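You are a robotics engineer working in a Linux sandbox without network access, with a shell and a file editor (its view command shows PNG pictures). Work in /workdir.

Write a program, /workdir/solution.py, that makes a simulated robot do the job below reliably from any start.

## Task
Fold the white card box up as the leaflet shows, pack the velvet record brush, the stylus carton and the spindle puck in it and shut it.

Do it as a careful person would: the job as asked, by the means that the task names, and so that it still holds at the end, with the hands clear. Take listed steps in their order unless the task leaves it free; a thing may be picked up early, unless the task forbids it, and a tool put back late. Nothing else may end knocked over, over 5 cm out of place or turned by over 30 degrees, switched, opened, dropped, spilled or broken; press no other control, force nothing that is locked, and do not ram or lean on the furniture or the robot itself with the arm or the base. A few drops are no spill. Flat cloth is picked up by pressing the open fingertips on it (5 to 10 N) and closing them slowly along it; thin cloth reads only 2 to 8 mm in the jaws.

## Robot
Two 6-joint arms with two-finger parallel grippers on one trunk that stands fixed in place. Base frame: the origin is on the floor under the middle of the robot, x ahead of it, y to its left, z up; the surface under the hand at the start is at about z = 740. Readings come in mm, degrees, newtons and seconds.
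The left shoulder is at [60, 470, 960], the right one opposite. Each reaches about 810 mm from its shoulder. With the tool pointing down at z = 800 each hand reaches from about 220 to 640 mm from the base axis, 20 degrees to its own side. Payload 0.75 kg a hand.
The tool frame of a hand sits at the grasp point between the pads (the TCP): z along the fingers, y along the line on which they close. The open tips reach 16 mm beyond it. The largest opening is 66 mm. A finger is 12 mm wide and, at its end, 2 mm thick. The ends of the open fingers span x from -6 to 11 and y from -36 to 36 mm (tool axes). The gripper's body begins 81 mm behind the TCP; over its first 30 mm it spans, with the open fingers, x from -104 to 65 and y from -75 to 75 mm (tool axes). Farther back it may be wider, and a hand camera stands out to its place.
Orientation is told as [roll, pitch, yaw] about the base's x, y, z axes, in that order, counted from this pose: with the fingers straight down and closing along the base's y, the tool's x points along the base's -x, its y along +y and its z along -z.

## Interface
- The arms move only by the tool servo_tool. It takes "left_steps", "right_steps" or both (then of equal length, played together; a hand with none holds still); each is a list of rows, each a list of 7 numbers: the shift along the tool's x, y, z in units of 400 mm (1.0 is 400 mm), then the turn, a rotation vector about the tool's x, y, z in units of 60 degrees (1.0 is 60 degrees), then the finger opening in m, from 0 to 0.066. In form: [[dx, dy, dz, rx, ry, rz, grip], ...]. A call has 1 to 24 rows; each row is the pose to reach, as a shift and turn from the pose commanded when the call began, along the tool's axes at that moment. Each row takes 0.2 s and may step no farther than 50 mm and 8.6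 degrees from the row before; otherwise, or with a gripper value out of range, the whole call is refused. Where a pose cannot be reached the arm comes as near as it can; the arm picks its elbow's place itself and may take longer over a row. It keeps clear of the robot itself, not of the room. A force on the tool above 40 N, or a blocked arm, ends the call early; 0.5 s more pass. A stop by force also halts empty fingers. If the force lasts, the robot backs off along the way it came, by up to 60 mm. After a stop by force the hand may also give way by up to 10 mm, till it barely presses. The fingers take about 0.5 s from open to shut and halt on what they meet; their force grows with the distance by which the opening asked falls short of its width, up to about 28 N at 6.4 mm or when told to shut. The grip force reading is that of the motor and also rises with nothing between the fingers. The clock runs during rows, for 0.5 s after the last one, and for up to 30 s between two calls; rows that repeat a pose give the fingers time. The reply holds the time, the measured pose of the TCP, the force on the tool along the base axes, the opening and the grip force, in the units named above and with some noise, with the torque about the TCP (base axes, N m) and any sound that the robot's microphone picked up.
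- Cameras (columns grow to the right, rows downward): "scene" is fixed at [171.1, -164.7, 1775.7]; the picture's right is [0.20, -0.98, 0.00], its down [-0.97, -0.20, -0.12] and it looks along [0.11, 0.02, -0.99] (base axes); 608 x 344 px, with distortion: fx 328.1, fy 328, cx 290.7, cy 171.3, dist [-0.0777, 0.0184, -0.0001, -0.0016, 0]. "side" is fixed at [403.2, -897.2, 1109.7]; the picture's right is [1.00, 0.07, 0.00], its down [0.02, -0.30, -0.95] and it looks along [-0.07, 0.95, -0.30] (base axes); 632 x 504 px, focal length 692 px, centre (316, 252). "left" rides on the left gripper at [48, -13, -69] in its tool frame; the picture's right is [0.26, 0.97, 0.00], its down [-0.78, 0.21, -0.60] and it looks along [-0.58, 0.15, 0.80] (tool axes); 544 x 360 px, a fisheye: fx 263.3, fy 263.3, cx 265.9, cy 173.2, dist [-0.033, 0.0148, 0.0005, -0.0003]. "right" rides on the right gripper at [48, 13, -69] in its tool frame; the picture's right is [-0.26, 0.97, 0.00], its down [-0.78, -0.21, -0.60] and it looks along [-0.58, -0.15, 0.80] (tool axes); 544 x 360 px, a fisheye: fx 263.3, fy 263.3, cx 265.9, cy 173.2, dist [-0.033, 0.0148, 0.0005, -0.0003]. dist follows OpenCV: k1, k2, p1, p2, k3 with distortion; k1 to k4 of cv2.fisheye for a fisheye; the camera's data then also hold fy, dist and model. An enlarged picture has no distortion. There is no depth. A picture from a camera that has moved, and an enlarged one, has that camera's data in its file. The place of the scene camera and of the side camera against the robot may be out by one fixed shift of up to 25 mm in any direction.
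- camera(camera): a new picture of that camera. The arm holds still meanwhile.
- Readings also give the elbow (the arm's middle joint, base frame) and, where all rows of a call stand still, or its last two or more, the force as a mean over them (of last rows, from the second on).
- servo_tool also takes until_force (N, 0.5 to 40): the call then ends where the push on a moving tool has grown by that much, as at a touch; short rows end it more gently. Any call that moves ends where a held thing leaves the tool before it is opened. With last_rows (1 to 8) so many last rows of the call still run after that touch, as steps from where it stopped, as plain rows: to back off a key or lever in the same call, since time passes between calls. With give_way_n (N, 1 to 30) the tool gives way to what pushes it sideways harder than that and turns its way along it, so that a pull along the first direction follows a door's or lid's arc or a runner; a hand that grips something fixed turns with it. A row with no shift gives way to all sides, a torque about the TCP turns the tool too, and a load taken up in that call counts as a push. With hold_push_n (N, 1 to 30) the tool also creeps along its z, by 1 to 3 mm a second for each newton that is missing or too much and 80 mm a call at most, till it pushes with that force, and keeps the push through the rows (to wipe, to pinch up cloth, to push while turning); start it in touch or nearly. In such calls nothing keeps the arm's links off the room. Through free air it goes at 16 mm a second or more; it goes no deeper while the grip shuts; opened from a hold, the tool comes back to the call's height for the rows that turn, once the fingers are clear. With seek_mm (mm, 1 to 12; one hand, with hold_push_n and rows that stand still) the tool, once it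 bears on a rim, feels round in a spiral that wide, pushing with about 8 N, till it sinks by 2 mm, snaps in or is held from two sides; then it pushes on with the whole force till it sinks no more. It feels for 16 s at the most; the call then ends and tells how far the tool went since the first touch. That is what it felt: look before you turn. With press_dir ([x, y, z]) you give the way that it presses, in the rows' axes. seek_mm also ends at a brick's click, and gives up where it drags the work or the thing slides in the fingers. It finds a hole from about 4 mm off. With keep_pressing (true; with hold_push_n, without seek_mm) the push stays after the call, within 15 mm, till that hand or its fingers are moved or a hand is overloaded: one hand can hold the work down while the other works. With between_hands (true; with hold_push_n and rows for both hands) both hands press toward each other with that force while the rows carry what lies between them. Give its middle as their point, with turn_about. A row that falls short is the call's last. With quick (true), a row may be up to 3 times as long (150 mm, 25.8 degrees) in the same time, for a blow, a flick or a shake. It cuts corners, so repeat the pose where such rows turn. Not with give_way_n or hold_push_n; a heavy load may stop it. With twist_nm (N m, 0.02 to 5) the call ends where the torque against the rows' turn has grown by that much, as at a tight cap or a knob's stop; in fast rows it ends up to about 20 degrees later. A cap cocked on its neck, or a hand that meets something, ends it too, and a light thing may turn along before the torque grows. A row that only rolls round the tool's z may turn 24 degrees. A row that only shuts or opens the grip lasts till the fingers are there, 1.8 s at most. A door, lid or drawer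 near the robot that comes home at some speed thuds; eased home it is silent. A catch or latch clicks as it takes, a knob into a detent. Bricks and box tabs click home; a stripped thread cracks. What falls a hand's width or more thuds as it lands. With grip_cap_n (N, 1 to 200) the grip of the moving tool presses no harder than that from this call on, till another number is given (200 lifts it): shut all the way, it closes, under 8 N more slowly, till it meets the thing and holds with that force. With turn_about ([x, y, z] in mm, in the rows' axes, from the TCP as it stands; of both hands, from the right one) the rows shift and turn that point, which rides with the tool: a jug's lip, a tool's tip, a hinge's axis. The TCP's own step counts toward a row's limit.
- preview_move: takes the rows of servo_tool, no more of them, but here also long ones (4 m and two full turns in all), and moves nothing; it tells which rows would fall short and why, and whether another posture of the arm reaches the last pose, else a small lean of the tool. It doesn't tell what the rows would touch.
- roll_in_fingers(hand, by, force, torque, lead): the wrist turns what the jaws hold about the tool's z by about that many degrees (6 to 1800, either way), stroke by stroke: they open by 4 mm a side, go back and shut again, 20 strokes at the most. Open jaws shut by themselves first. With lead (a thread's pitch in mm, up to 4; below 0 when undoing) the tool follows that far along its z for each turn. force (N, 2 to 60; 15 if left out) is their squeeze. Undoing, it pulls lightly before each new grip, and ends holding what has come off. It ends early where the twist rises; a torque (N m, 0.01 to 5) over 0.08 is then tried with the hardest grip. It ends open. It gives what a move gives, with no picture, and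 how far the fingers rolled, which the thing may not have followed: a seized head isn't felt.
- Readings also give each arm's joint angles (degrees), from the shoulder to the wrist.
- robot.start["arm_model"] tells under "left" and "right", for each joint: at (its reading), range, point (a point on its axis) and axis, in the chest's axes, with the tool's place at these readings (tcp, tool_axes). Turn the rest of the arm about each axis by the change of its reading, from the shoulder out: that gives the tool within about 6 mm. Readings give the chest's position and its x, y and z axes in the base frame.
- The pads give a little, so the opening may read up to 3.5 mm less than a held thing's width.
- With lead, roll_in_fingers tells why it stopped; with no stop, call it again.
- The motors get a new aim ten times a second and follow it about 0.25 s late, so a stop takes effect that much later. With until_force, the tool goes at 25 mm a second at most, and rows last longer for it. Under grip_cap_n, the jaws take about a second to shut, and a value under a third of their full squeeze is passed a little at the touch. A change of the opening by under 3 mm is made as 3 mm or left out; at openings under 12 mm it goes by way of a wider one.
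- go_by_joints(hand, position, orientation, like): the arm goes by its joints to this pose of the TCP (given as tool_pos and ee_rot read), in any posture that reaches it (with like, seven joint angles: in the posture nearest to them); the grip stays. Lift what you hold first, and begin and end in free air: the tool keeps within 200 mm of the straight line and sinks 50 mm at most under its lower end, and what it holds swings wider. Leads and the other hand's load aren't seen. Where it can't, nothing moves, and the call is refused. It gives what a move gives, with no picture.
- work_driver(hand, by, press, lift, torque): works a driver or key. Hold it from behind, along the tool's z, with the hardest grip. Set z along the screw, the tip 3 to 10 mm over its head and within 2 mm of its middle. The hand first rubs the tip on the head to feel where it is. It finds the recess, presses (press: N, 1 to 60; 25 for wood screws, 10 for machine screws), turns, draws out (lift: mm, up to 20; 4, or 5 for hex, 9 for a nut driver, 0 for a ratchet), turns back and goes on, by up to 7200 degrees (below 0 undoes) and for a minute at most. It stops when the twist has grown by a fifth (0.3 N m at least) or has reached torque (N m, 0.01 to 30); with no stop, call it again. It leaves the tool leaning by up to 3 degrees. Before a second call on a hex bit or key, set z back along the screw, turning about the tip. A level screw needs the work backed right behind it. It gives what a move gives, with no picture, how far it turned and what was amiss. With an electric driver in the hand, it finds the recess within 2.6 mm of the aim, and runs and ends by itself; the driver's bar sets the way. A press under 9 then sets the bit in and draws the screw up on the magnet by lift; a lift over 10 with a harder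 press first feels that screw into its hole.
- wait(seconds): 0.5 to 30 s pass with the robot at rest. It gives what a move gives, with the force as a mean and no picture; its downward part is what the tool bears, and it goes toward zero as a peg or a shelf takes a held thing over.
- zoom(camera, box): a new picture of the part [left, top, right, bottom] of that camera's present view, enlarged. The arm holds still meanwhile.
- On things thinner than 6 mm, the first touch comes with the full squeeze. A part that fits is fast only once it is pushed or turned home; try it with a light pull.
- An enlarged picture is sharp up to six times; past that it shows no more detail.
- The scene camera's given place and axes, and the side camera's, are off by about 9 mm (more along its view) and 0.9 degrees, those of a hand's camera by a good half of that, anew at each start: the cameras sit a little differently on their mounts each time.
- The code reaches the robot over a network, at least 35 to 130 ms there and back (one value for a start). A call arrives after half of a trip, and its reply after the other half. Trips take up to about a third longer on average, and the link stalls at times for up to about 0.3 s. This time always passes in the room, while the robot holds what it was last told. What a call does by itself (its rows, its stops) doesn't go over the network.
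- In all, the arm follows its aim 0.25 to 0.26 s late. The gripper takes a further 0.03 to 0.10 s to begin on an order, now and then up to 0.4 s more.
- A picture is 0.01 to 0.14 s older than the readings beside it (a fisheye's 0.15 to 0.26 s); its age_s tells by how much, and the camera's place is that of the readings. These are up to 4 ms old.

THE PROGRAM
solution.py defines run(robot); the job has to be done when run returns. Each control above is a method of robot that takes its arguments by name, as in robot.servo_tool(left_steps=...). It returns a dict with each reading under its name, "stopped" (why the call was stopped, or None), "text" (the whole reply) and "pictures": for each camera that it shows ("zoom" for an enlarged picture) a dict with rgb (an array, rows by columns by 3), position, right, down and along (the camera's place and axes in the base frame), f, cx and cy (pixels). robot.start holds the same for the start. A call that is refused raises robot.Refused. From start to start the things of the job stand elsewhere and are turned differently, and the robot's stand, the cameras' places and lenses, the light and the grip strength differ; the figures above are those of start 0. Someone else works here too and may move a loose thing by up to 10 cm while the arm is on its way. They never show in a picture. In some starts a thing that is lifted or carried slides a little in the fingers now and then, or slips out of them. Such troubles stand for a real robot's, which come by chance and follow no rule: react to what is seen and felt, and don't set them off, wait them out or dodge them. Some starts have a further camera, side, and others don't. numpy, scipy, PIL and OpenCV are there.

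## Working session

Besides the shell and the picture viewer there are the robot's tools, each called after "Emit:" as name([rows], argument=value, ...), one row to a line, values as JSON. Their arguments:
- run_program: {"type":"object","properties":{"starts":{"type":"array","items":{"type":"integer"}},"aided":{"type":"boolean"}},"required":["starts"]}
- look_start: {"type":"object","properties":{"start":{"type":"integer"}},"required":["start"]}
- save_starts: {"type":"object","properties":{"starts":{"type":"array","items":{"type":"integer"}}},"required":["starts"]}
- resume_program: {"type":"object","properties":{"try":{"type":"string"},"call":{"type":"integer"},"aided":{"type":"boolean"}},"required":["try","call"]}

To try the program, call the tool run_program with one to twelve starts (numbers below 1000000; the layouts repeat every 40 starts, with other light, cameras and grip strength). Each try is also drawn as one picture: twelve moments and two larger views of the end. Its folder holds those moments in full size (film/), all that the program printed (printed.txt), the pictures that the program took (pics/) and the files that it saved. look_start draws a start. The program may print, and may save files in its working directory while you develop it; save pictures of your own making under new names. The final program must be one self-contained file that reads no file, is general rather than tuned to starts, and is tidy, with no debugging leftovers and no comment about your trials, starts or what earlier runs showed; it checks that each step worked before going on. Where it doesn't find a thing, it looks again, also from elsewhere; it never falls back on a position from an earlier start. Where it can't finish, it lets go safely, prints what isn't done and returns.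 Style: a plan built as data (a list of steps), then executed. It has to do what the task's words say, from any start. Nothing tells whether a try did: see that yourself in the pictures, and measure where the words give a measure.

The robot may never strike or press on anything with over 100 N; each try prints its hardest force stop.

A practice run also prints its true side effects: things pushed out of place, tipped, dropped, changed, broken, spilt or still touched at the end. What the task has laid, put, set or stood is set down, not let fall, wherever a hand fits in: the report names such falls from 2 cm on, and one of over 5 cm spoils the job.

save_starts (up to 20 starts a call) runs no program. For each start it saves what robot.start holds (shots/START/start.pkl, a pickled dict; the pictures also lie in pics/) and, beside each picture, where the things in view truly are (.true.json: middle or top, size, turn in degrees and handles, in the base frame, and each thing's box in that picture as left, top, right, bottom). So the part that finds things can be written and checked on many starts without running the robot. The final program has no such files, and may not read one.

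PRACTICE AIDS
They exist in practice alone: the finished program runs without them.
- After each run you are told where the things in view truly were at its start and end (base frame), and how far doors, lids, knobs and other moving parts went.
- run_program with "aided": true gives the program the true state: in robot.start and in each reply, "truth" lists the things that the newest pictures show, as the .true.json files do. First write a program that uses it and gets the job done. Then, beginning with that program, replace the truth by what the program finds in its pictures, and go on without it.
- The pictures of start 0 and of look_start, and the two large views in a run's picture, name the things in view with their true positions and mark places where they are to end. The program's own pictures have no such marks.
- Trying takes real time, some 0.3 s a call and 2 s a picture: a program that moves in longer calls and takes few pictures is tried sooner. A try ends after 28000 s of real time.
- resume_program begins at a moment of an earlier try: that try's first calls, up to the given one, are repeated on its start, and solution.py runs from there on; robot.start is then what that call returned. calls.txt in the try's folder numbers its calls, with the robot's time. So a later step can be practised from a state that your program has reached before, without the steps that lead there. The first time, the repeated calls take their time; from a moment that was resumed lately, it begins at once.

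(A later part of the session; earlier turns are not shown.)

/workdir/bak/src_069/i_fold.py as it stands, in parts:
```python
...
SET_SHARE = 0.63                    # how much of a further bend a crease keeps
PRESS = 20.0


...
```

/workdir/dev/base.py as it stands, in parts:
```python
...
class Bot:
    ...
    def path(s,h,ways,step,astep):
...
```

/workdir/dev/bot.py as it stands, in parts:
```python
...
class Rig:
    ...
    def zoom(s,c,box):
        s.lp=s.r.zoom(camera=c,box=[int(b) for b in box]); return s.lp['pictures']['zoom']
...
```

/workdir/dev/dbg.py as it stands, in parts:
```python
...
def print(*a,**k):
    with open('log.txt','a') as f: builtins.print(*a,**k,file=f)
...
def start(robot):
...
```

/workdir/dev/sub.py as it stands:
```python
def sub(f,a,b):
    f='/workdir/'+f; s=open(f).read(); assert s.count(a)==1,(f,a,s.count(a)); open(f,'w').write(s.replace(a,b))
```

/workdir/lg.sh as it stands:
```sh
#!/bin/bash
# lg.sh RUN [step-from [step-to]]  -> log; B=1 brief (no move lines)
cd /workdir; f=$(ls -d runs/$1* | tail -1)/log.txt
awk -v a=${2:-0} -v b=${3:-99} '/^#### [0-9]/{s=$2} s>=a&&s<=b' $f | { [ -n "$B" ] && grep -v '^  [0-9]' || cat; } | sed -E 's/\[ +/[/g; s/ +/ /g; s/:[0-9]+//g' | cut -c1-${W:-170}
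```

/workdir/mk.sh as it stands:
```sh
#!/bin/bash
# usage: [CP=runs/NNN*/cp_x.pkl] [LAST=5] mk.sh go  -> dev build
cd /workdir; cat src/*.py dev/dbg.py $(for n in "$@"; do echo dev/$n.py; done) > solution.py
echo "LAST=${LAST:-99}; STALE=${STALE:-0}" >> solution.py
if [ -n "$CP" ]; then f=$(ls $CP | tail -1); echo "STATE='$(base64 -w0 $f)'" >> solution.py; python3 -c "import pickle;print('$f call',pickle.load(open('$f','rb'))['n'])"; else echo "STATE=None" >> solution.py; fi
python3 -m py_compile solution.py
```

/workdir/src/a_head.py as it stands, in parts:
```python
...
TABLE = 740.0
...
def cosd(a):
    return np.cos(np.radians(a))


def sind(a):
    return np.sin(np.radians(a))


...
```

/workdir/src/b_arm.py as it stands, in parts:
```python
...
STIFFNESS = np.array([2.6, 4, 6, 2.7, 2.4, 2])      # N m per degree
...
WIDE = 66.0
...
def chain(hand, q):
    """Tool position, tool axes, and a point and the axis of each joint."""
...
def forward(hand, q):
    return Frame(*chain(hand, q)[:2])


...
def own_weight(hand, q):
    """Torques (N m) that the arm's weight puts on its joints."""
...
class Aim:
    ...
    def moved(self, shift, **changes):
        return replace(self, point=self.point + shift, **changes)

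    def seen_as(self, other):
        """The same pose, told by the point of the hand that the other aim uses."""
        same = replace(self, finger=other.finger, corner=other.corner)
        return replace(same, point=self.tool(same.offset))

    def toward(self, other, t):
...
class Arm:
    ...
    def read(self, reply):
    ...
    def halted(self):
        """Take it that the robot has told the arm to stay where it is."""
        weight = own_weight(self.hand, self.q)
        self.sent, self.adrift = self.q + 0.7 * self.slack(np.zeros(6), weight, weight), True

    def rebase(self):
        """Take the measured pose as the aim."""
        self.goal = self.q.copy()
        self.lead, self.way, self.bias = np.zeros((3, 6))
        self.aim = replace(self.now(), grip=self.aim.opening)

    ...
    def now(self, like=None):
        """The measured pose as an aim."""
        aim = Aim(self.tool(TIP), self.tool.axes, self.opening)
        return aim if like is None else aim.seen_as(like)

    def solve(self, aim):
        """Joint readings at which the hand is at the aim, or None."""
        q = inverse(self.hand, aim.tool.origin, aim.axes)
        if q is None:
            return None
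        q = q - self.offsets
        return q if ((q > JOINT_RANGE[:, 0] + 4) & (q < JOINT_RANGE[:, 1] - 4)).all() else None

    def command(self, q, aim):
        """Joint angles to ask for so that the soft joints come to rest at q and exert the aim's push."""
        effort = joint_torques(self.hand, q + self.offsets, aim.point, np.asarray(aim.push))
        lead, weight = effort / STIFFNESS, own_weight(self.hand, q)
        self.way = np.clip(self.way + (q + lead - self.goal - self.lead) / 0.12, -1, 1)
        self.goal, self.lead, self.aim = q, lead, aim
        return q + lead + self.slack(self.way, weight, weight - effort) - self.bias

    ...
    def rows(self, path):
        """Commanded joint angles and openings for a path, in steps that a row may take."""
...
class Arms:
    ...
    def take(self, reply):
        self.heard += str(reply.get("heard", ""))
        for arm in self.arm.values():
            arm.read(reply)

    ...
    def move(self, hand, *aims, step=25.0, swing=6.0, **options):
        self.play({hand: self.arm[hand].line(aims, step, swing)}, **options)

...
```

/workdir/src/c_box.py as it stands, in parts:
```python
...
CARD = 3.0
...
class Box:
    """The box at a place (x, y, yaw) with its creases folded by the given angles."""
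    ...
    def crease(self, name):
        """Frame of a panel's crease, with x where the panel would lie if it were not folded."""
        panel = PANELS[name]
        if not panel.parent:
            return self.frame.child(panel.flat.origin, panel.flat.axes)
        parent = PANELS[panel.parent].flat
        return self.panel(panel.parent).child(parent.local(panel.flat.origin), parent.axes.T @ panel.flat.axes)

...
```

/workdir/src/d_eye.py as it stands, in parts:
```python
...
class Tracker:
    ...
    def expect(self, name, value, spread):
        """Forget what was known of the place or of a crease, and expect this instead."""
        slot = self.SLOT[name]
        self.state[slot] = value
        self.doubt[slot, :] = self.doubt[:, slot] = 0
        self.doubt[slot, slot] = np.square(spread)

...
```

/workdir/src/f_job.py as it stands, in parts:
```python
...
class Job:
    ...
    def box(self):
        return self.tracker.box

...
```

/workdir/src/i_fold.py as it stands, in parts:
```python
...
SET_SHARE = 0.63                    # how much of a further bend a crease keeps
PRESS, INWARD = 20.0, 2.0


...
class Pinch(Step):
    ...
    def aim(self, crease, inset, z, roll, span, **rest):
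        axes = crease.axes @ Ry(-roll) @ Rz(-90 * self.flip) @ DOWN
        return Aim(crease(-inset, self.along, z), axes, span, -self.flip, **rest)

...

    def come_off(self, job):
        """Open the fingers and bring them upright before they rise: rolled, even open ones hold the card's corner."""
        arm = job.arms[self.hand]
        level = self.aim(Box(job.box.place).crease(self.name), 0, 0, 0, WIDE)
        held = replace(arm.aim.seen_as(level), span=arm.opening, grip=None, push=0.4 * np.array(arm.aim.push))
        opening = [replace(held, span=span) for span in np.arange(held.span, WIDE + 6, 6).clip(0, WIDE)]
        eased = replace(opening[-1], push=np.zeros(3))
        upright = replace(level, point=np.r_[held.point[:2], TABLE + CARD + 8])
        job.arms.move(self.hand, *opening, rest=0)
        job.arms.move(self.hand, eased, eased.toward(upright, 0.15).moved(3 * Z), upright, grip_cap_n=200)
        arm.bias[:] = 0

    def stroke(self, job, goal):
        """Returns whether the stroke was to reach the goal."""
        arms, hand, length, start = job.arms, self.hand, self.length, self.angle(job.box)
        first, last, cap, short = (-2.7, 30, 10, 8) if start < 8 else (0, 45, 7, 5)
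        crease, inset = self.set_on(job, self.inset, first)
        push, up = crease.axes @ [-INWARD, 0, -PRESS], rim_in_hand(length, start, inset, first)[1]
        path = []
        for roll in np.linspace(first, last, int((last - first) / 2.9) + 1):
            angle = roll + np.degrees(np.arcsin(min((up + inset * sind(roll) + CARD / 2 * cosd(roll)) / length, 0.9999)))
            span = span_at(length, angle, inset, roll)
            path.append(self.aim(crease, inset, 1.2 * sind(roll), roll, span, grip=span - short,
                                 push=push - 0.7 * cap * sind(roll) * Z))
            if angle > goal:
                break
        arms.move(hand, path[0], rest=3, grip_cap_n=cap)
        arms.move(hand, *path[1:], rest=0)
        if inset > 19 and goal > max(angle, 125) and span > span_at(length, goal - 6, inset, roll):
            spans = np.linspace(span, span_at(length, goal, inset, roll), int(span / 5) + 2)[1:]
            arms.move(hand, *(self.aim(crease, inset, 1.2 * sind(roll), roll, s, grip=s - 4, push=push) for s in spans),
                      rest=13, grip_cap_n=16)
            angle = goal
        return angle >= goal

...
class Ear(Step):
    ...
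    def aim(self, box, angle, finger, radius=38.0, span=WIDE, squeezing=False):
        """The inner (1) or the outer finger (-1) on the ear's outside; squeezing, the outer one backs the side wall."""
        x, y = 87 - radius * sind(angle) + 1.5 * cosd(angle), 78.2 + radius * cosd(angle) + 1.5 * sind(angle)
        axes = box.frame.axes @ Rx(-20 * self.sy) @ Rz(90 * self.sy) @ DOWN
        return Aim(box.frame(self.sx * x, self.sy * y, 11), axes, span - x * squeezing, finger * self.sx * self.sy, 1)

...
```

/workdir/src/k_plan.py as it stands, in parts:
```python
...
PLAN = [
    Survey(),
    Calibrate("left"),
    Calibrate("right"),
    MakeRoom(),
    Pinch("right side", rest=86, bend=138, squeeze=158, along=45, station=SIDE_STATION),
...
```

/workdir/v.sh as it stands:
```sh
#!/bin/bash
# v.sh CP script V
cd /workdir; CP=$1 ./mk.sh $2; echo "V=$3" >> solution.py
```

```bash
cd /workdir && cat > dev/e20.py <<'EOF'
import traceback
def run(robot):
    job=start(robot)
    try:
        job.arms.take(robot.start); job.robot.n=455
        job.tracker.expect('place',(405.3,3.5,-.8),(1,1,.3))
        for m in job.arms.arm.values(): m.aim=m.now(); m.halted(); m.rebase()
        arms=job.arms; arm=arms['left']; st=PLAN[13]; crease=Box(job.box.place).crease(st.name)
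        def A(roll,span,inset=16.7,z=None,force=20,inward=2,**k): return st.aim(crease,inset,1.2*sind(roll)+1.0 if z is None else z,roll,span,push=crease.axes@[-inward,0,-force],**k)
        # emulate the command state: same stroke, offset inferred from the force reading
        arm.rows([(arm.solve(a),a) for a in (A(r,60-r/3,force=20+4.9*sind(r),grip=55-r/3) for r in np.linspace(0,45,16))])
        w=own_weight('left',arm.q); _,_,pts,ax=chain('left',arm.q); tcp=forward('left',arm.q).origin
        tau=-(np.cross(ax,tcp-pts)@arm.force/1000+ax@np.array(robot.start['left_torque']))
        true=arm.q+tau/STIFFNESS+arm.slack(np.zeros(6),w,w)
        model=arm.command(arm.goal,arm.aim); print('cmd diff',model-true)
        arm.sent=model; arm.adrift=False
        def peek():
            v=job.robot.zoom(camera='left',box=[150,120,390,360])
        print('V',V)
        if V==0:
            peek()
            level=st.aim(crease,0,0,0,WIDE)
            held = replace(arm.aim.seen_as(level), span=arm.opening, grip=None, push=0.4 * np.array(arm.aim.push))
            opening = [replace(held, span=span) for span in np.arange(held.span, WIDE + 6, 6).clip(0, WIDE)]
            eased = replace(opening[-1], push=np.zeros(3))
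            upright = replace(level, point=np.r_[held.point[:2], TABLE + CARD + 8])
            job.arms.move('left', *opening, rest=0)
            peek()
            job.arms.move('left', eased, eased.toward(upright, 0.15).moved(3 * Z), upright, grip_cap_n=200)
            peek()
        if V==1:
            arms.move('left',*(A(r,s,force=12) for r,s in((35,50),(25,56),(15,62),(5,66))),A(0,66,force=0,z=9))
        arms.move('left',arm.aim.moved(25*Z))
    except Exception: print(traceback.format_exc()[-1500:])
EOF
./v.sh runs/069_start2/cp_12.pkl e20 0
```

```text
runs/069_start2/cp_12.pkl call 404
```

Emit:
resume_program(try="069_start2", call=455, aided=true)

```text
start 2: the program ran to its end; ended at 1042 s after 6 calls; force stops 0; side effects: care box lid is still touched; picture: runs/074_start2/film.png
truly, at the start (base frame, mm): white card box middle [474.0, 157.0, 741.0], turned -9.0 degrees; velvet record brush middle [285.0, -23.0, 750.0], turned -102.0 degrees; white card box inside top [475.0, 159.0, 743.0], turned -9.0 degrees; stylus carton middle [426.0, -140.0, 749.0], turned 38.0 degrees; spindle puck middle [349.0, -321.0, 748.0], turned -148.0 degrees; white card box inner wall middle [447.0, -8.0, 741.0], turned to -0.0 degrees (shut 90.0, open 0.0); white card box wall top middle [452.0, 21.0, 741.0], turned to -0.0 degrees (shut 90.0, open 0.0); white card box left front ear middle [345.0, 70.0, 741.0], turned to -0.0 degrees (shut 90.0, open 0.0); white card box left side middle [363.0, 176.0, 741.0], turned to -0.0 degrees (shut 90.0, open 0.0); white card box front wall middle [456.0, 50.0, 741.0], turned to -0.0 degrees (shut 90.0, open 0.0); white card box left back ear middle [381.0, 282.0, 741.0], turned to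 0.0 degrees (shut 90.0, open 0.0); white card box right front ear middle [568.0, 32.0, 741.0], turned to -0.0 degrees (shut 90.0, open 0.0); white card box back wall middle [492.0, 264.0, 741.0], turned to -0.0 degrees (shut 90.0, open 0.0); white card box left lid wing middle [409.0, 386.0, 741.0], turned to 0.0 degrees (shut 90.0, open 0.0); white card box right side middle [586.0, 138.0, 741.0], turned to -0.0 degrees (shut 90.0, open 0.0); white card box lid middle [509.0, 366.0, 741.0], turned to 0.0 degrees (shut 90.0, open 0.0)
truly, at the end (base frame, mm): white card box middle [375.0, -2.0, 837.0], turned -4.0 degrees; velvet record brush middle [534.0, -262.0, 750.0], turned -136.0 degrees; white card box inside top [374.0, -1.0, 838.0], turned -4.0 degrees; stylus carton middle [263.0, -274.0, 749.0], turned -1.0 degrees; spindle puck middle [349.0, -321.0, 748.0], turned -148.0 degrees; white card box left lid wing middle [322.0, 215.0, 760.0], turned to 36.5 degrees (shut 90.0, open 0.0); white card box lid middle [375.0, 209.0, 844.0], turned to -2.5 degrees (shut 90.0, open 0.0); white card box lid flap middle [378.0, 307.0, 846.0], turned to 0.2 degrees (shut 90.0, open 0.0); white card box back wall middle [373.0, 106.0, 842.0], turned to -1.2 degrees (shut 90.0, open 0.0); white card box left back ear middle [325.0, 75.0, 800.0], turned to 92.5 degrees (shut 90.0, open 0.0); white card box right lid wing middle [391.0, 210.0, 927.0], turned to 90.2 degrees (shut 90.0, open 0.0); white card box right back ear middle [373.0, 71.0, 903.0], turned to 92.8 degrees (shut 90.0, open 0.0); white card box front wall middle [353.0, -85.0, 844.0], turned to 89.6 degrees (shut 90.0, open 0.0); white card box wall top middle [329.0, -83.0, 856.0], turned to 79.7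 degrees (shut 90.0, open 0.0); white card box inner wall middle [352.0, -78.0, 845.0], turned to 99.4 degrees (shut 90.0, open 0.0); white card box left side middle [314.0, -1.0, 770.0], turned to 90.1 degrees (shut 90.0, open 0.0)
truly, parts that move: white card box inner wall turns from 90 (shut) to 0 (open) degrees: -0 at the start, -0 to 99.4 on the way, 99.4 at the end; white card box wall top turns from 90 (shut) to 0 (open) degrees: -0 at the start, -0 to 79.7 on the way, 79.7 at the end; white card box left front ear turns from 90 (shut) to 0 (open) degrees: -0 at the start, -0 to -0 on the way, -0 at the end; white card box left side turns from 90 (shut) to 0 (open) degrees: -0 at the start, -0 to 90.1 on the way, 90.1 at the end; white card box front wall turns from 90 (shut) to 0 (open) degrees: -0 at the start, -0 to 89.6 on the way, 89.6 at the end; white card box left back ear turns from 90 (shut) to 0 (open) degrees: 0 at the start, 0 to 92.5 on the way, 92.5 at the end; white card box right front ear turns from 90 (shut) to 0 (open) degrees: -0 at the start, -0 to -0 on the way, -0 at the end; white card box back wall turns from 90 (shut) to 0 (open) degrees: -0 at the start, -1.2 to -0 on the way, -1.2 at the end
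```

```bash
cd /workdir && W=200 ./lg.sh 074; ls runs/074*/pics; sed -n 1,30p dev/mont.py
```

```text
cmd diff [0.3 1.2 -0.3 -0.6 0.6 0.3]
V 0
 457 l [-63. 227.7 3.7] e [2.3 -0.3 0.4] F [11 -5 1] o65.8/0.0 box=(414,-4,742,-2,0) LW=36.5
 459 l [-65.2 227.5 12.8] e [0.1 -0.5 1.8] F [7 -4 -5] o66.0/0.1 box=(386,-4,807,-3,49) LW=41.7 LID=-1.2
 461 l [-66.7 229.6 36.6] e [-1.4 1.6 0.6] F [-1 1 -8] o66.0/0.1 box=(375,-2,837,-4,65) LW=36.5 LID=-2.5 BW=-1.2
511_zoom.json
511_zoom.png
513_zoom.json
513_zoom.png
515_zoom.json
515_zoom.png
import cv2,numpy as np,glob,sys
def mont(fs,cols=3,w=520,out='pics/a.png',gam=.8):
    I=[]
    for f in fs:
        i=cv2.imread(f); i=cv2.resize(i,(w,int(i.shape[0]*w/i.shape[1])),interpolation=cv2.INTER_AREA); i=(255*(i/255.)**gam).astype(np.uint8)
        cv2.putText(i,f.split('/')[-1][:-4],(4,14),0,.5,(0,255,255),1); I.append(i)
    H=max(i.shape[0] for i in I); I=[cv2.copyMakeBorder(i,0,H-i.shape[0],0,0,0) for i in I]
    while len(I)%cols: I.append(I[0]*0)
    cv2.imwrite(out,np.vstack([np.hstack(I[k:k+cols]) for k in range(0,len(I),cols)]))
if __name__=='__main__':
    d=sorted(glob.glob('runs/'+sys.argv[1]+'*'))[-1] if sys.argv[1]!='last' else sorted(glob.glob('runs/*'))[-1]
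    fs=[f for f in sorted(glob.glob(d+'/'+sys.argv[2]+'.png')) if '/000_' not in f]
    if len(sys.argv)>3: fs=eval('fs['+sys.argv[3]+']') if ':' in sys.argv[3] else [fs[int(k)] for k in sys.argv[3].split(',')]
    cols=int(sys.argv[4]) if len(sys.argv)>4 else 3
    mont(fs,min(cols,len(fs)),int(sys.argv[5]) if len(sys.argv)>5 else 480); print(d,len(fs))
def plot(panels,out='pics/a.png',W=330,H=300):
    """panels: list of (title,[(x,y),...])"""
    I=[]; cols=[(0,0,255),(0,150,0),(255,0,0),(0,150,200),(200,0,200),(100,100,100)]
    for t,S in panels:
        im=np.full((H,W,3),255,np.uint8); X=np.concatenate([s[0] for s in S]); Y=np.concatenate([s[1] for s in S])
        x0,x1,y0,y1=X.min(),X.max()+1e-9,Y.min(),Y.max()+1e-9
        f=lambda x,y:(int(15+(x-x0)/(x1-x0)*(W-30)),int(H-15-(y-y0)/(y1-y0)*(H-45)))
        cv2.line(im,f(0,y0),f(0,y1),(200,200,200)); cv2.line(im,f(x0,0),f(x1,0),(200,200,200))
        for k,(x,y) in enumerate(S):
            P=[f(a,b) for a,b in zip(x,y)]; cv2.polylines(im,[np.array(P)],False,cols[k%6],1,cv2.LINE_AA)
            for p in P: cv2.circle(im,p,2,cols[k%6],-1)
        cv2.putText(im,f'{t} x {x0:.1f}..{x1:.1f} y {y0:.1f}..{y1:.1f}',(4,14),0,.45,(0,0,0),1); I.append(im)
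    cv2.imwrite(out,np.hstack(I))
```

```bash
cd /workdir && python3 dev/mont.py 074 'pics/*zoom' 0:3 3 500
```

```text
runs/074_start2 3
```

View /workdir/pics/a.png

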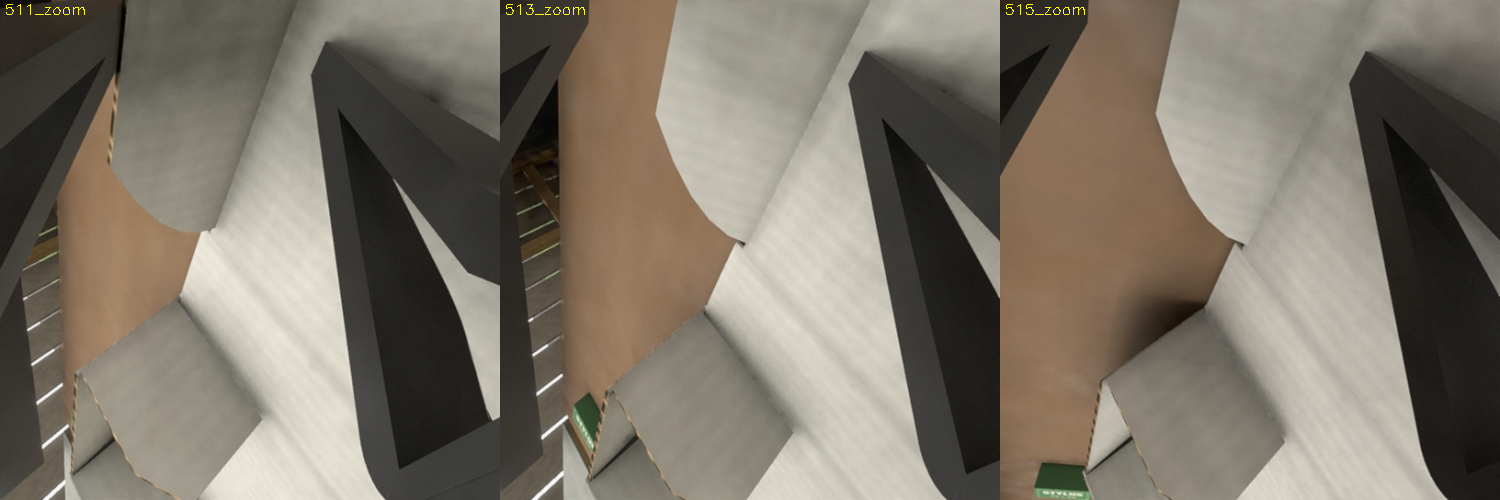

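```bash
cd /workdir && python3 - <<'EOF'
import sys; sys.path.insert(0,'dev')
from sub import sub
sub('dev/e20.py','''        arms.move('left',arm.aim.moved(25*Z))
''','''        if V==2:
            arms.move('left',A(45,43,force=0,inward=0,grip=38))
            peek()
            arms.move('left',A(45,46,force=0,inward=0,z=4),A(45,66,force=0,inward=0,z=6))
            peek()
            arms.move('left',A(0,66,force=0,z=9))
        arms.move('left',arm.aim.moved(25*Z))
''')
EOF
./v.sh runs/069_start2/cp_12.pkl e20 1
```

```text
runs/069_start2/cp_12.pkl call 404
```

Emit:
resume_program(try="069_start2", call=455, aided=true)

```text
start 2: the program ran to its end; ended at 1039 s after 2 calls; force stops 0; side effects: none; picture: runs/075_start2/film.png
truly, at the start (base frame, mm): white card box middle [474.0, 157.0, 741.0], turned -9.0 degrees; velvet record brush middle [285.0, -23.0, 750.0], turned -102.0 degrees; white card box inside top [475.0, 159.0, 743.0], turned -9.0 degrees; stylus carton middle [426.0, -140.0, 749.0], turned 38.0 degrees; spindle puck middle [349.0, -321.0, 748.0], turned -148.0 degrees; white card box inner wall middle [447.0, -8.0, 741.0], turned to -0.0 degrees (shut 90.0, open 0.0); white card box wall top middle [452.0, 21.0, 741.0], turned to -0.0 degrees (shut 90.0, open 0.0); white card box left front ear middle [345.0, 70.0, 741.0], turned to -0.0 degrees (shut 90.0, open 0.0); white card box left side middle [363.0, 176.0, 741.0], turned to -0.0 degrees (shut 90.0, open 0.0); white card box front wall middle [456.0, 50.0, 741.0], turned to -0.0 degrees (shut 90.0, open 0.0); white card box left back ear middle [381.0, 282.0, 741.0], turned to 0.0 degrees (shut 90.0, open 0.0); white card box right front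 ear middle [568.0, 32.0, 741.0], turned to -0.0 degrees (shut 90.0, open 0.0); white card box back wall middle [492.0, 264.0, 741.0], turned to -0.0 degrees (shut 90.0, open 0.0); white card box left lid wing middle [409.0, 386.0, 741.0], turned to 0.0 degrees (shut 90.0, open 0.0); white card box right side middle [586.0, 138.0, 741.0], turned to -0.0 degrees (shut 90.0, open 0.0); white card box lid middle [509.0, 366.0, 741.0], turned to 0.0 degrees (shut 90.0, open 0.0)
truly, at the end (base frame, mm): white card box middle [410.0, -4.0, 742.0], turned -2.0 degrees; velvet record brush middle [534.0, -262.0, 750.0], turned -136.0 degrees; white card box inside top [410.0, -3.0, 743.0], turned -2.0 degrees; stylus carton middle [263.0, -274.0, 749.0], turned -1.0 degrees; spindle puck middle [349.0, -321.0, 748.0], turned -148.0 degrees; white card box left lid wing middle [320.0, 214.0, 754.0], turned to 36.5 degrees (shut 90.0, open 0.0); white card box lid middle [418.0, 207.0, 741.0], turned to 0.0 degrees (shut 90.0, open 0.0); white card box lid flap middle [422.0, 305.0, 742.0], turned to 0.1 degrees (shut 90.0, open 0.0); white card box left back ear middle [356.0, 75.0, 768.0], turned to 92.5 degrees (shut 90.0, open 0.0); white card box back wall middle [414.0, 104.0, 742.0], turned to -0.0 degrees (shut 90.0, open 0.0); white card box right lid wing middle [500.0, 207.0, 762.0], turned to 90.2 degrees (shut 90.0, open 0.0); white card box wall top middle [407.0, -83.0, 795.0], turned to 79.7 degrees (shut 90.0, open 0.0); white card box right back ear middle [470.0, 70.0, 768.0], turned to 92.8 degrees (shut 90.0, open 0.0); white card box left side middle [323.0, -1.0, 768.0], turned to 90.1 degrees (shut 90.0, open 0.0); white card box front wall middle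 [406.0, -86.0, 768.0], turned to 89.6 degrees (shut 90.0, open 0.0); white card box inner wall middle [407.0, -79.0, 770.0], turned to 99.4 degrees (shut 90.0, open 0.0)
truly, parts that move: white card box inner wall turns from 90 (shut) to 0 (open) degrees: -0 at the start, -0 to 99.4 on the way, 99.4 at the end; white card box wall top turns from 90 (shut) to 0 (open) degrees: -0 at the start, -0 to 79.7 on the way, 79.7 at the end; white card box left front ear turns from 90 (shut) to 0 (open) degrees: -0 at the start, -0 to -0 on the way, -0 at the end; white card box left side turns from 90 (shut) to 0 (open) degrees: -0 at the start, -0 to 90.1 on the way, 90.1 at the end; white card box front wall turns from 90 (shut) to 0 (open) degrees: -0 at the start, -0 to 89.6 on the way, 89.6 at the end; white card box left back ear turns from 90 (shut) to 0 (open) degrees: 0 at the start, 0 to 92.5 on the way, 92.5 at the end; white card box right front ear turns from 90 (shut) to 0 (open) degrees: -0 at the start, -0 to -0 on the way, -0 at the end; white card box back wall turns from 90 (shut) to 0 (open) degrees: -0 at the start, -0 to -0 on the way, -0 at the end
```

```bash
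cd /workdir && W=200 ./lg.sh 075; ./v.sh runs/069_start2/cp_12.pkl e20 2
```

```text
cmd diff [0.3 1.2 -0.3 -0.6 0.6 0.3]
V 1
 456 l [-63.9 226.7 13.5] e [1.4 -1.3 3. ] F [7 -6 -6] o66.0/0.0 box=(410,-4,742,-2,0) LW=36.5
 457 l [-64.6 228.1 38.7] e [0.7 0.1 3.2] F [0 1 -6] o66.0/0.0 
runs/069_start2/cp_12.pkl call 404
```

Emit:
resume_program(try="069_start2", call=455, aided=true)

```text
start 2: the program ran to its end; ended at 1042 s after 6 calls; force stops 0; side effects: care box lid is still touched; picture: runs/076_start2/film.png
truly, at the start (base frame, mm): white card box middle [474.0, 157.0, 741.0], turned -9.0 degrees; velvet record brush middle [285.0, -23.0, 750.0], turned -102.0 degrees; white card box inside top [475.0, 159.0, 743.0], turned -9.0 degrees; stylus carton middle [426.0, -140.0, 749.0], turned 38.0 degrees; spindle puck middle [349.0, -321.0, 748.0], turned -148.0 degrees; white card box inner wall middle [447.0, -8.0, 741.0], turned to -0.0 degrees (shut 90.0, open 0.0); white card box wall top middle [452.0, 21.0, 741.0], turned to -0.0 degrees (shut 90.0, open 0.0); white card box left front ear middle [345.0, 70.0, 741.0], turned to -0.0 degrees (shut 90.0, open 0.0); white card box left side middle [363.0, 176.0, 741.0], turned to -0.0 degrees (shut 90.0, open 0.0); white card box front wall middle [456.0, 50.0, 741.0], turned to -0.0 degrees (shut 90.0, open 0.0); white card box left back ear middle [381.0, 282.0, 741.0], turned to 0.0 degrees (shut 90.0, open 0.0); white card box right front ear middle [568.0, 32.0, 741.0], turned to -0.0 degrees (shut 90.0, open 0.0); white card box back wall middle [492.0, 264.0, 741.0], turned to -0.0 degrees (shut 90.0, open 0.0); white card box left lid wing middle [409.0, 386.0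, 741.0], turned to 0.0 degrees (shut 90.0, open 0.0); white card box right side middle [586.0, 138.0, 741.0], turned to -0.0 degrees (shut 90.0, open 0.0); white card box lid middle [509.0, 366.0, 741.0], turned to 0.0 degrees (shut 90.0, open 0.0)
truly, at the end (base frame, mm): white card box middle [377.0, -3.0, 840.0], turned -3.0 degrees; velvet record brush middle [534.0, -262.0, 750.0], turned -136.0 degrees; white card box inside top [376.0, -1.0, 841.0], turned -3.0 degrees; stylus carton middle [263.0, -274.0, 749.0], turned -1.0 degrees; spindle puck middle [349.0, -321.0, 748.0], turned -148.0 degrees; white card box left lid wing middle [324.0, 214.0, 762.0], turned to 36.5 degrees (shut 90.0, open 0.0); white card box lid middle [376.0, 208.0, 846.0], turned to -2.5 degrees (shut 90.0, open 0.0); white card box lid flap middle [379.0, 306.0, 848.0], turned to 1.0 degrees (shut 90.0, open 0.0); white card box back wall middle [374.0, 105.0, 844.0], turned to -1.2 degrees (shut 90.0, open 0.0); white card box left back ear middle [327.0, 74.0, 802.0], turned to 92.5 degrees (shut 90.0, open 0.0); white card box right lid wing middle [392.0, 210.0, 929.0], turned to 90.2 degrees (shut 90.0, open 0.0); white card box front wall middle [355.0, -86.0, 848.0], turned to 89.6 degrees (shut 90.0, open 0.0); white card box right back ear middle [375.0, 71.0, 906.0], turned to 92.8 degrees (shut 90.0, open 0.0); white card box wall top middle [330.0, -84.0, 859.0], turned to 79.7 degrees (shut 90.0, open 0.0); white card box inner wall middle [354.0, -79.0, 849.0], turned to 99.4 degrees (shut 90.0, open 0.0); white card box left side middle [317.0, -2.0, 773.0], turned to 90.1 degrees (shut 90.0, open 0.0)
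truly, parts that move: white card box inner wall turns from 90 (shut) to 0 (open) degrees: -0 at the start, -0 to 99.4 on the way, 99.4 at the end; white card box wall top turns from 90 (shut) to 0 (open) degrees: -0 at the start, -0 to 79.7 on the way, 79.7 at the end; white card box left front ear turns from 90 (shut) to 0 (open) degrees: -0 at the start, -0 to -0 on the way, -0 at the end; white card box left side turns from 90 (shut) to 0 (open) degrees: -0 at the start, -0 to 90.1 on the way, 90.1 at the end; white card box front wall turns from 90 (shut) to 0 (open) degrees: -0 at the start, -0 to 89.6 on the way, 89.6 at the end; white card box left back ear turns from 90 (shut) to 0 (open) degrees: 0 at the start, 0 to 92.5 on the way, 92.5 at the end; white card box right front ear turns from 90 (shut) to 0 (open) degrees: -0 at the start, -0 to -0 on the way, -0 at the end; white card box back wall turns from 90 (shut) to 0 (open) degrees: -0 at the start, -1.2 to -0 on the way, -1.2 at the end
```

```bash
cd /workdir && W=200 ./lg.sh 076
```

```text
cmd diff [0.3 1.2 -0.3 -0.6 0.6 0.3]
V 2
 456 l [-66.4 227.7 6.6] e [-1.1 -0.3 3.3] F [-1 0 -6] o43.0/9.5 box=(409,-5,742,-2,1) LW=68.1
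 458 l [-65. 229. 9.6] e [0.3 1. 2.1] F [10 -5 -6] o66.0/0.0 box=(412,-3,750,-2,5) LW=36.5 LID=-1.7 FL=1.0
 460 l [-64.1 227.5 13.4] e [1.2 -0.5 2.9] F [8 -5 -4] o66.0/0.0 box=(388,-4,810,-2,51) LW=42.7
 461 l [-64.7 228.6 37.8] e [0.6 0.6 2.3] F [0 2 -7] o66.0/0.0 box=(377,-3,840,-3,65) LW=36.5 BW=-1.2
```

```bash
cd /workdir && python3 - <<'EOF'
import sys; sys.path.insert(0,'dev')
from sub import sub
sub('dev/e20.py','''        arms.move('left',arm.aim.moved(25*Z))
''','''        if V==3:
            arms.move('left',A(45,43,force=14),*(A(45,s,force=14) for s in(49,55,61,66)),rest=0)
            arms.move('left',A(25,66,force=14),rest=0)
            arms.move('left',A(5,66,force=14),rest=0)
            arms.move('left',A(0,66,force=0,z=9))
        arms.move('left',arm.aim.moved(25*Z))
''')
EOF
./v.sh runs/069_start2/cp_12.pkl e20 3
```

```text
runs/069_start2/cp_12.pkl call 404
```

Emit:
resume_program(try="069_start2", call=455, aided=true)

```text
start 2: the program ran to its end; ended at 1042 s after 5 calls; force stops 0; side effects: none; picture: runs/077_start2/film.png
truly, at the start (base frame, mm): white card box middle [474.0, 157.0, 741.0], turned -9.0 degrees; velvet record brush middle [285.0, -23.0, 750.0], turned -102.0 degrees; white card box inside top [475.0, 159.0, 743.0], turned -9.0 degrees; stylus carton middle [426.0, -140.0, 749.0], turned 38.0 degrees; spindle puck middle [349.0, -321.0, 748.0], turned -148.0 degrees; white card box inner wall middle [447.0, -8.0, 741.0], turned to -0.0 degrees (shut 90.0, open 0.0); white card box wall top middle [452.0, 21.0, 741.0], turned to -0.0 degrees (shut 90.0, open 0.0); white card box left front ear middle [345.0, 70.0, 741.0], turned to -0.0 degrees (shut 90.0, open 0.0); white card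 box left side middle [363.0, 176.0, 741.0], turned to -0.0 degrees (shut 90.0, open 0.0); white card box front wall middle [456.0, 50.0, 741.0], turned to -0.0 degrees (shut 90.0, open 0.0); white card box left back ear middle [381.0, 282.0, 741.0], turned to 0.0 degrees (shut 90.0, open 0.0); white card box right front ear middle [568.0, 32.0, 741.0], turned to -0.0 degrees (shut 90.0, open 0.0); white card box back wall middle [492.0, 264.0, 741.0], turned to -0.0 degrees (shut 90.0, open 0.0); white card box left lid wing middle [409.0, 386.0, 741.0], turned to 0.0 degrees (shut 90.0, open 0.0); white card box right side middle [586.0, 138.0, 741.0], turned to -0.0 degrees (shut 90.0, open 0.0); white card box lid middle [509.0, 366.0, 741.0], turned to 0.0 degrees (shut 90.0, open 0.0)
truly, at the end (base frame, mm): white card box middle [412.0, -3.0, 742.0], turned -2.0 degrees; velvet record brush middle [534.0, -262.0, 750.0], turned -136.0 degrees; white card box inside top [412.0, -1.0, 743.0], turned -2.0 degrees; stylus carton middle [263.0, -274.0, 749.0], turned -1.0 degrees; spindle puck middle [349.0, -321.0, 748.0], turned -148.0 degrees; white card box left lid wing middle [320.0, 214.0, 754.0], turned to 36.5 degrees (shut 90.0, open 0.0); white card box lid middle [418.0, 208.0, 741.0], turned to 0.0 degrees (shut 90.0, open 0.0); white card box lid flap middle [421.0, 307.0, 742.0], turned to 0.1 degrees (shut 90.0, open 0.0); white card box left back ear middle [357.0, 76.0, 768.0], turned to 92.5 degrees (shut 90.0, open 0.0); white card box back wall middle [415.0, 105.0, 742.0], turned to -0.0 degrees (shut 90.0, open 0.0); white card box right lid wing middle [500.0, 209.0, 762.0], turned to 90.2 degrees (shut 90.0, open 0.0); white card box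 wall top middle [409.0, -81.0, 795.0], turned to 79.7 degrees (shut 90.0, open 0.0); white card box right back ear middle [471.0, 72.0, 768.0], turned to 92.8 degrees (shut 90.0, open 0.0); white card box left side middle [325.0, 0.0, 768.0], turned to 90.1 degrees (shut 90.0, open 0.0); white card box front wall middle [409.0, -85.0, 768.0], turned to 89.6 degrees (shut 90.0, open 0.0); white card box inner wall middle [409.0, -78.0, 770.0], turned to 99.4 degrees (shut 90.0, open 0.0)
truly, parts that move: white card box inner wall turns from 90 (shut) to 0 (open) degrees: -0 at the start, -0 to 99.4 on the way, 99.4 at the end; white card box wall top turns from 90 (shut) to 0 (open) degrees: -0 at the start, -0 to 79.7 on the way, 79.7 at the end; white card box left front ear turns from 90 (shut) to 0 (open) degrees: -0 at the start, -0 to -0 on the way, -0 at the end; white card box left side turns from 90 (shut) to 0 (open) degrees: -0 at the start, -0 to 90.1 on the way, 90.1 at the end; white card box front wall turns from 90 (shut) to 0 (open) degrees: -0 at the start, -0 to 89.6 on the way, 89.6 at the end; white card box left back ear turns from 90 (shut) to 0 (open) degrees: 0 at the start, 0 to 92.5 on the way, 92.5 at the end; white card box right front ear turns from 90 (shut) to 0 (open) degrees: -0 at the start, -0 to -0 on the way, -0 at the end; white card box back wall turns from 90 (shut) to 0 (open) degrees: -0 at the start, -0 to -0 on the way, -0 at the end
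```

```bash
cd /workdir && W=200 ./lg.sh 077
```

```text
cmd diff [0.3 1.2 -0.3 -0.6 0.6 0.3]
V 3
 456 l [-64.3 227.7 4. ] e [1. -0.3 0.7] F [9 -5 5] o64.8/0.0 box=(412,-4,742,-2,0) LW=36.5
 457 l [-64.4 227.8 3.6] e [0.9 -0.2 0.6] F [6 -5 6] o65.0/0.0 
 458 l [-64.3 227.9 2.9] e [1. -0.1 0.3] F [7 -5 5] o66.0/0.7 
 459 l [-63.8 227.9 14.1] e [1.5 -0.1 3.6] F [6 -5 -6] o65.8/0.0 
 460 l [-64. 228.4 39.4] e [1.3 0.4 3.9] F [-1 -1 -6] o65.8/0.0 
```

```bash
cd /workdir && python3 - <<'EOF'
import sys; sys.path.insert(0,'dev')
from sub import sub
f='src/i_fold.py'
s=open(f).read()
a=s.index('    def come_off(self, job):'); b=s.index('    def stroke(self, job, goal):')
s=s[:a]+'''    def come_off(self, job):
        """Open the fingers and roll them upright before the push ends: a rolled one may take the card along."""
        arm = job.arms[self.hand]
        level = self.aim(Box(job.box.place).crease(self.name), 0, 0, 0, WIDE)
        rolled = level.axes[:, 2] @ arm.aim.axes[:, 2] < cosd(10)
        held = replace(arm.aim.seen_as(level), span=arm.opening, grip=None, push=-0.8 * PRESS * rolled * Z)
        opening = [replace(held, span=span) for span in np.arange(held.span, WIDE + 6, 6).clip(0, WIDE)]
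        upright = replace(level, point=held.point, push=held.push)
        job.arms.move(self.hand, *opening, rest=0)
        job.arms.move(self.hand, opening[-1].toward(upright, 0.85), upright.moved(8 * Z, push=np.zeros(3)), grip_cap_n=200)
        arm.bias[:] = 0

'''+s[b:]
open(f,'w').write(s)
sub(f,'''crease.axes @ [-INWARD, 0, -PRESS], rim_in_hand''','''crease.axes @ [-4, 0, -PRESS], rim_in_hand''')
sub(f,'''PRESS, INWARD = 20.0, 2.0
''','''PRESS = 20.0
''')
EOF
B=1 W=200 ./lg.sh 069_start5 3 3; W=200 ./lg.sh 069_start5 19 19 | tail -32
```

```text
#### 3 make room for folding call 52 t=172.7
* 53 take_stock<do s ok 310/314 at [406.9 73.7 -20.9] d[1.9 4.7 0.1]
+ 53 take_stock<do s brush (array([606.7, -29.3, -56.3]), np.float64(0.0), array([3.7, 6.7, -0.3]))
+ 53 take_stock<do s carton (array([499. , -250.9, -8.4]), np.float64(0.0), array([6. , 5.1, 1.6]))
+ 53 take_stock<do s puck (array([442., -187., 0.]), np.float64(0.0), array([5., 6., 76.]))
> grip spindle puck 0 0 0 [442. -187. 0.] -> [435. -345. 0.] 0.0s
+ 56 sight<pick_up r puck (array([441., -189., 0.]), np.float64(0.0), array([4., 4., 76.]))
+ 66 sight<set_down r puck (array([436.5, -346. , 0. ]), np.float64(0.0), array([4.5, 4. , 77. ]))
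+ 68 sight<drag r brush (array([607.8, -30.3, -55.5]), np.float64(0.0), array([4.8, 5.7, 0.5]))
+ 74 sight<drag r brush (array([668.5, -66.1, -90. ]), np.float64(0.0), array([71.5, 28.9, -34. ]))
While trying to make room for folding: the velvet record brush is out of reach
* 79 look<look_again l+r ok 667/677 at [406.8 73.2 -20.9] d[1.8 4.2 0.1]
* 83 take_stock<do s ok 311/315 at [406.8 73.3 -20.9] d[1.8 4.3 0.1]
+ 83 take_stock<do s brush (array([600.4, -88.2, -56. ]), np.float64(0.0), array([3.4, 6.8, 0. ]))
+ 83 take_stock<do s carton (array([498.4, -251.3, -9.1]), np.float64(0.0), array([5.4, 4.7, 0.9]))
+ 83 take_stock<do s puck (array([438.5, -345. , 0. ]), np.float64(0.0), array([6.5, 5. , 77. ]))
+ 86 sight<drag r brush (array([602.7, -88.8, -55.5]), np.float64(0.0), array([5.7, 6.2, 0.5]))
+ 94 sight<drag r brush (array([595.7, -150.6, -55.9]), np.float64(0.0), array([4.7, 5.4, 1.1]))
> grip velvet record brush 0 15 0 [595.7 -150.6 -55.9] -> [585. -255. -90.] 0.0s
+ 96 sight<pick_up r brush (array([595. , -150.6, -56.3]), np.float64(0.0), array([4. , 5.4, 0.7]))
+ 108 sight<set_down r brush (array([581. , -257.5, -90. ]), np.float64(0.0), array([5. , 4.5, 1. ]))
 693 bring_over<do l [1. 40.9 78.1] e [1. 0.2 0.5] F [-7 9 5] o59.9/0.0 LID=59.7
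 694 travel<watch r [-12.5 -249.9 150. ] e [0. -0.6 -0. ] F [0 -1 -7] o66.0/0.0 brush=(418,-39,753,180,0) carton=(390,-88,752,-91,0) puck=(449,-92,752,-168,0)
* 695 look<bring_over r ok 117/131 at [424.5 -53.2 -0.1] d[2.5 2.8 0.9] WT=80(+4~0.2) IW=100(-4~0.2) LID=60(+0~2.2) FL=69(-12~3.8)
 696 tuck<do l [0.8 41.4 71.6] e [0. 1.2 -0.9] F [-9 8 4] o53.0/0.1 LID=67.6
* 697 look<tuck r ok 104/142 at [425.5 -53.2 -0.3] d[3.5 3.8 0.7] WT=80(+4~0.2) IW=100(-4~0.2) LID=63(+5~1.5) LW=92(-2~2.0) FL=68(-11~3.9)
 699 travel<tuck r [0.7 -105. 108.5] e [0.7 1. -1. ] F [-9 -5 3] o0.0/16.4 box=(422,-57,741,-1,0)
 700 tuck<do r [0. -80.5 103.7] e [0. 0.5 -0.8] F [-9 -7 2] o0.0/16.3 
 701 tuck<do l [-1.3 39. 72.3] e [-2.1 -1.5 -0.9] F [0 2 3] o53.0/0.2 brush=(418,-41,753,180,0) carton=(389,-90,752,-91,0) puck=(449,-94,751,-168,0) LID=70.7 FL=60.6
 701 tuck<do r [0.1 -81.8 91.5] e [0.1 1.9 0.5] F [3 1 4] o0.0/16.7 
 702 tuck<do l [-1.5 39. 71.8] e [-2.3 -1.5 -1.4] F [-2 5 4] o53.2/0.8 LID=71.8 FL=76.4
 702 tuck<do r [-0.2 -77.7 85.6] e [-0.2 -0.2 -0.6] F [-7 -8 4] o0.0/16.9 
 703 tuck<do l [-1.4 39.6 71.5] e [-2.2 -0.9 -1.7] F [-2 6 5] o53.6/1.0 BW=88.7 LID=73.6 FL=98.2
 703 tuck<do r [0.1 -69.5 83. ] e [0.1 0.8 -0.2] F [-9 -10 4] o0.0/16.6 
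 704 tuck<do l [-1.4 41.5 69.6] e [-2.2 1.3 -2.9] F [-3 8 6] o53.4/0.8 LBE=89.4 BW=86.0 RBE=89.4 LID=77.0 FL=106.6
 704 tuck<do r [0.8 -64.3 80.3] e [0.8 0.2 0.6] F [-9 -11 5] o0.0/16.5 
 705 tuck<do l [-2.1 40.5 65.8] e [-2.9 1.5 -3.6] F [-7 10 4] o53.3/1.0 LID=80.5 FL=105.4
 705 tuck<do r [0.8 -66.1 70.4] e [0.8 0.9 0.8] F [0 -5 5] o0.0/16.7 
 706 tuck<do l [-2.1 39.4 63.3] e [-2.9 1.2 -3.5] F [-8 12 4] o53.3/0.7 LID=83.1 FL=100.9
 706 tuck<do r [0.7 -68.5 62.4] e [0.7 1.2 1.9] F [3 -1 4] o0.0/17.0 
 707 tuck<do l [-1.3 39. 62.3] e [-2.1 1.1 -3.3] F [-10 10 4] o53.3/0.9 BW=86.9 FL=92.4
 707 tuck<do r [-0.3 -83.1 61.6] e [-0.3 0.6 -0.8] F [10 6 -6] o0.0/16.1 
 708 tuck<do r [0.1 -113.1 91.8] e [0.1 0.6 -0.6] F [10 6 -6] o0.0/16.2 
 709 tuck<do l [-1.1 38.2 59.5] e [-1.9 1. -2.9] F [-9 10 5] o53.3/0.7 LID=87.1 FL=91.1
 710 tuck<do l [-1.7 38.2 56. ] e [-2.4 1.2 -4.8] F [-5 6 5] o53.3/0.5 LID=91.2 FL=88.3
 711 tuck<do l [1. 39.7 65.2] e [0.2 0.7 -1.7] F [1 -3 -6] o53.0/0.1 
 712 tuck<do l [2.1 69.9 127.7] e [1.3 0.9 0.9] F [10 -10 -4] o53.0/0.1 
 714 travel<watch l [-18.3 334.9 244.7] e [-0.9 1.8 -0.3] F [7 -4 -1] o66.0/0.2 
 715 travel<watch r [-13.5 -245.2 149.9] e [0.6 1.7 -0.1] F [-1 -1 -7] o65.8/0.0 
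* 717 look<do l+r ok 388/403 at [424.7 -54.4 -0.3] d[2.7 3.6 0.7] RBE=95(-5~3.2) LBE=95(-5~3.6) WT=80(+4~0.2) IW=100(-4~0.2) BW=89(-1~1.2) LID=89(+2~1.0) LW=92(-3~2.5) FL=68(+20~4.1)
 718 travel<go_home l [-97.7 484.7 249.7] e [-0.3 0.9 -0.3] F [10 -2 3] o66.0/0.1 
 719 travel<go_home r [-92.7 -376.3 249.8] e [-0.2 -0.2 -0.2] F [7 2 0] o65.8/0.0 
#### ALL DONE {'box': (422, -58, 741, -1, 0), 'brush': (418, -40, 753, 180, 0), 'carton': (389, -89, 752, -91, 0), 'puck': (449, -93, 751, -168, 0), 'LS': 90.0, 'LFE': 89.6, 'RFE': 89.6, 'IW': 95.1, '
```

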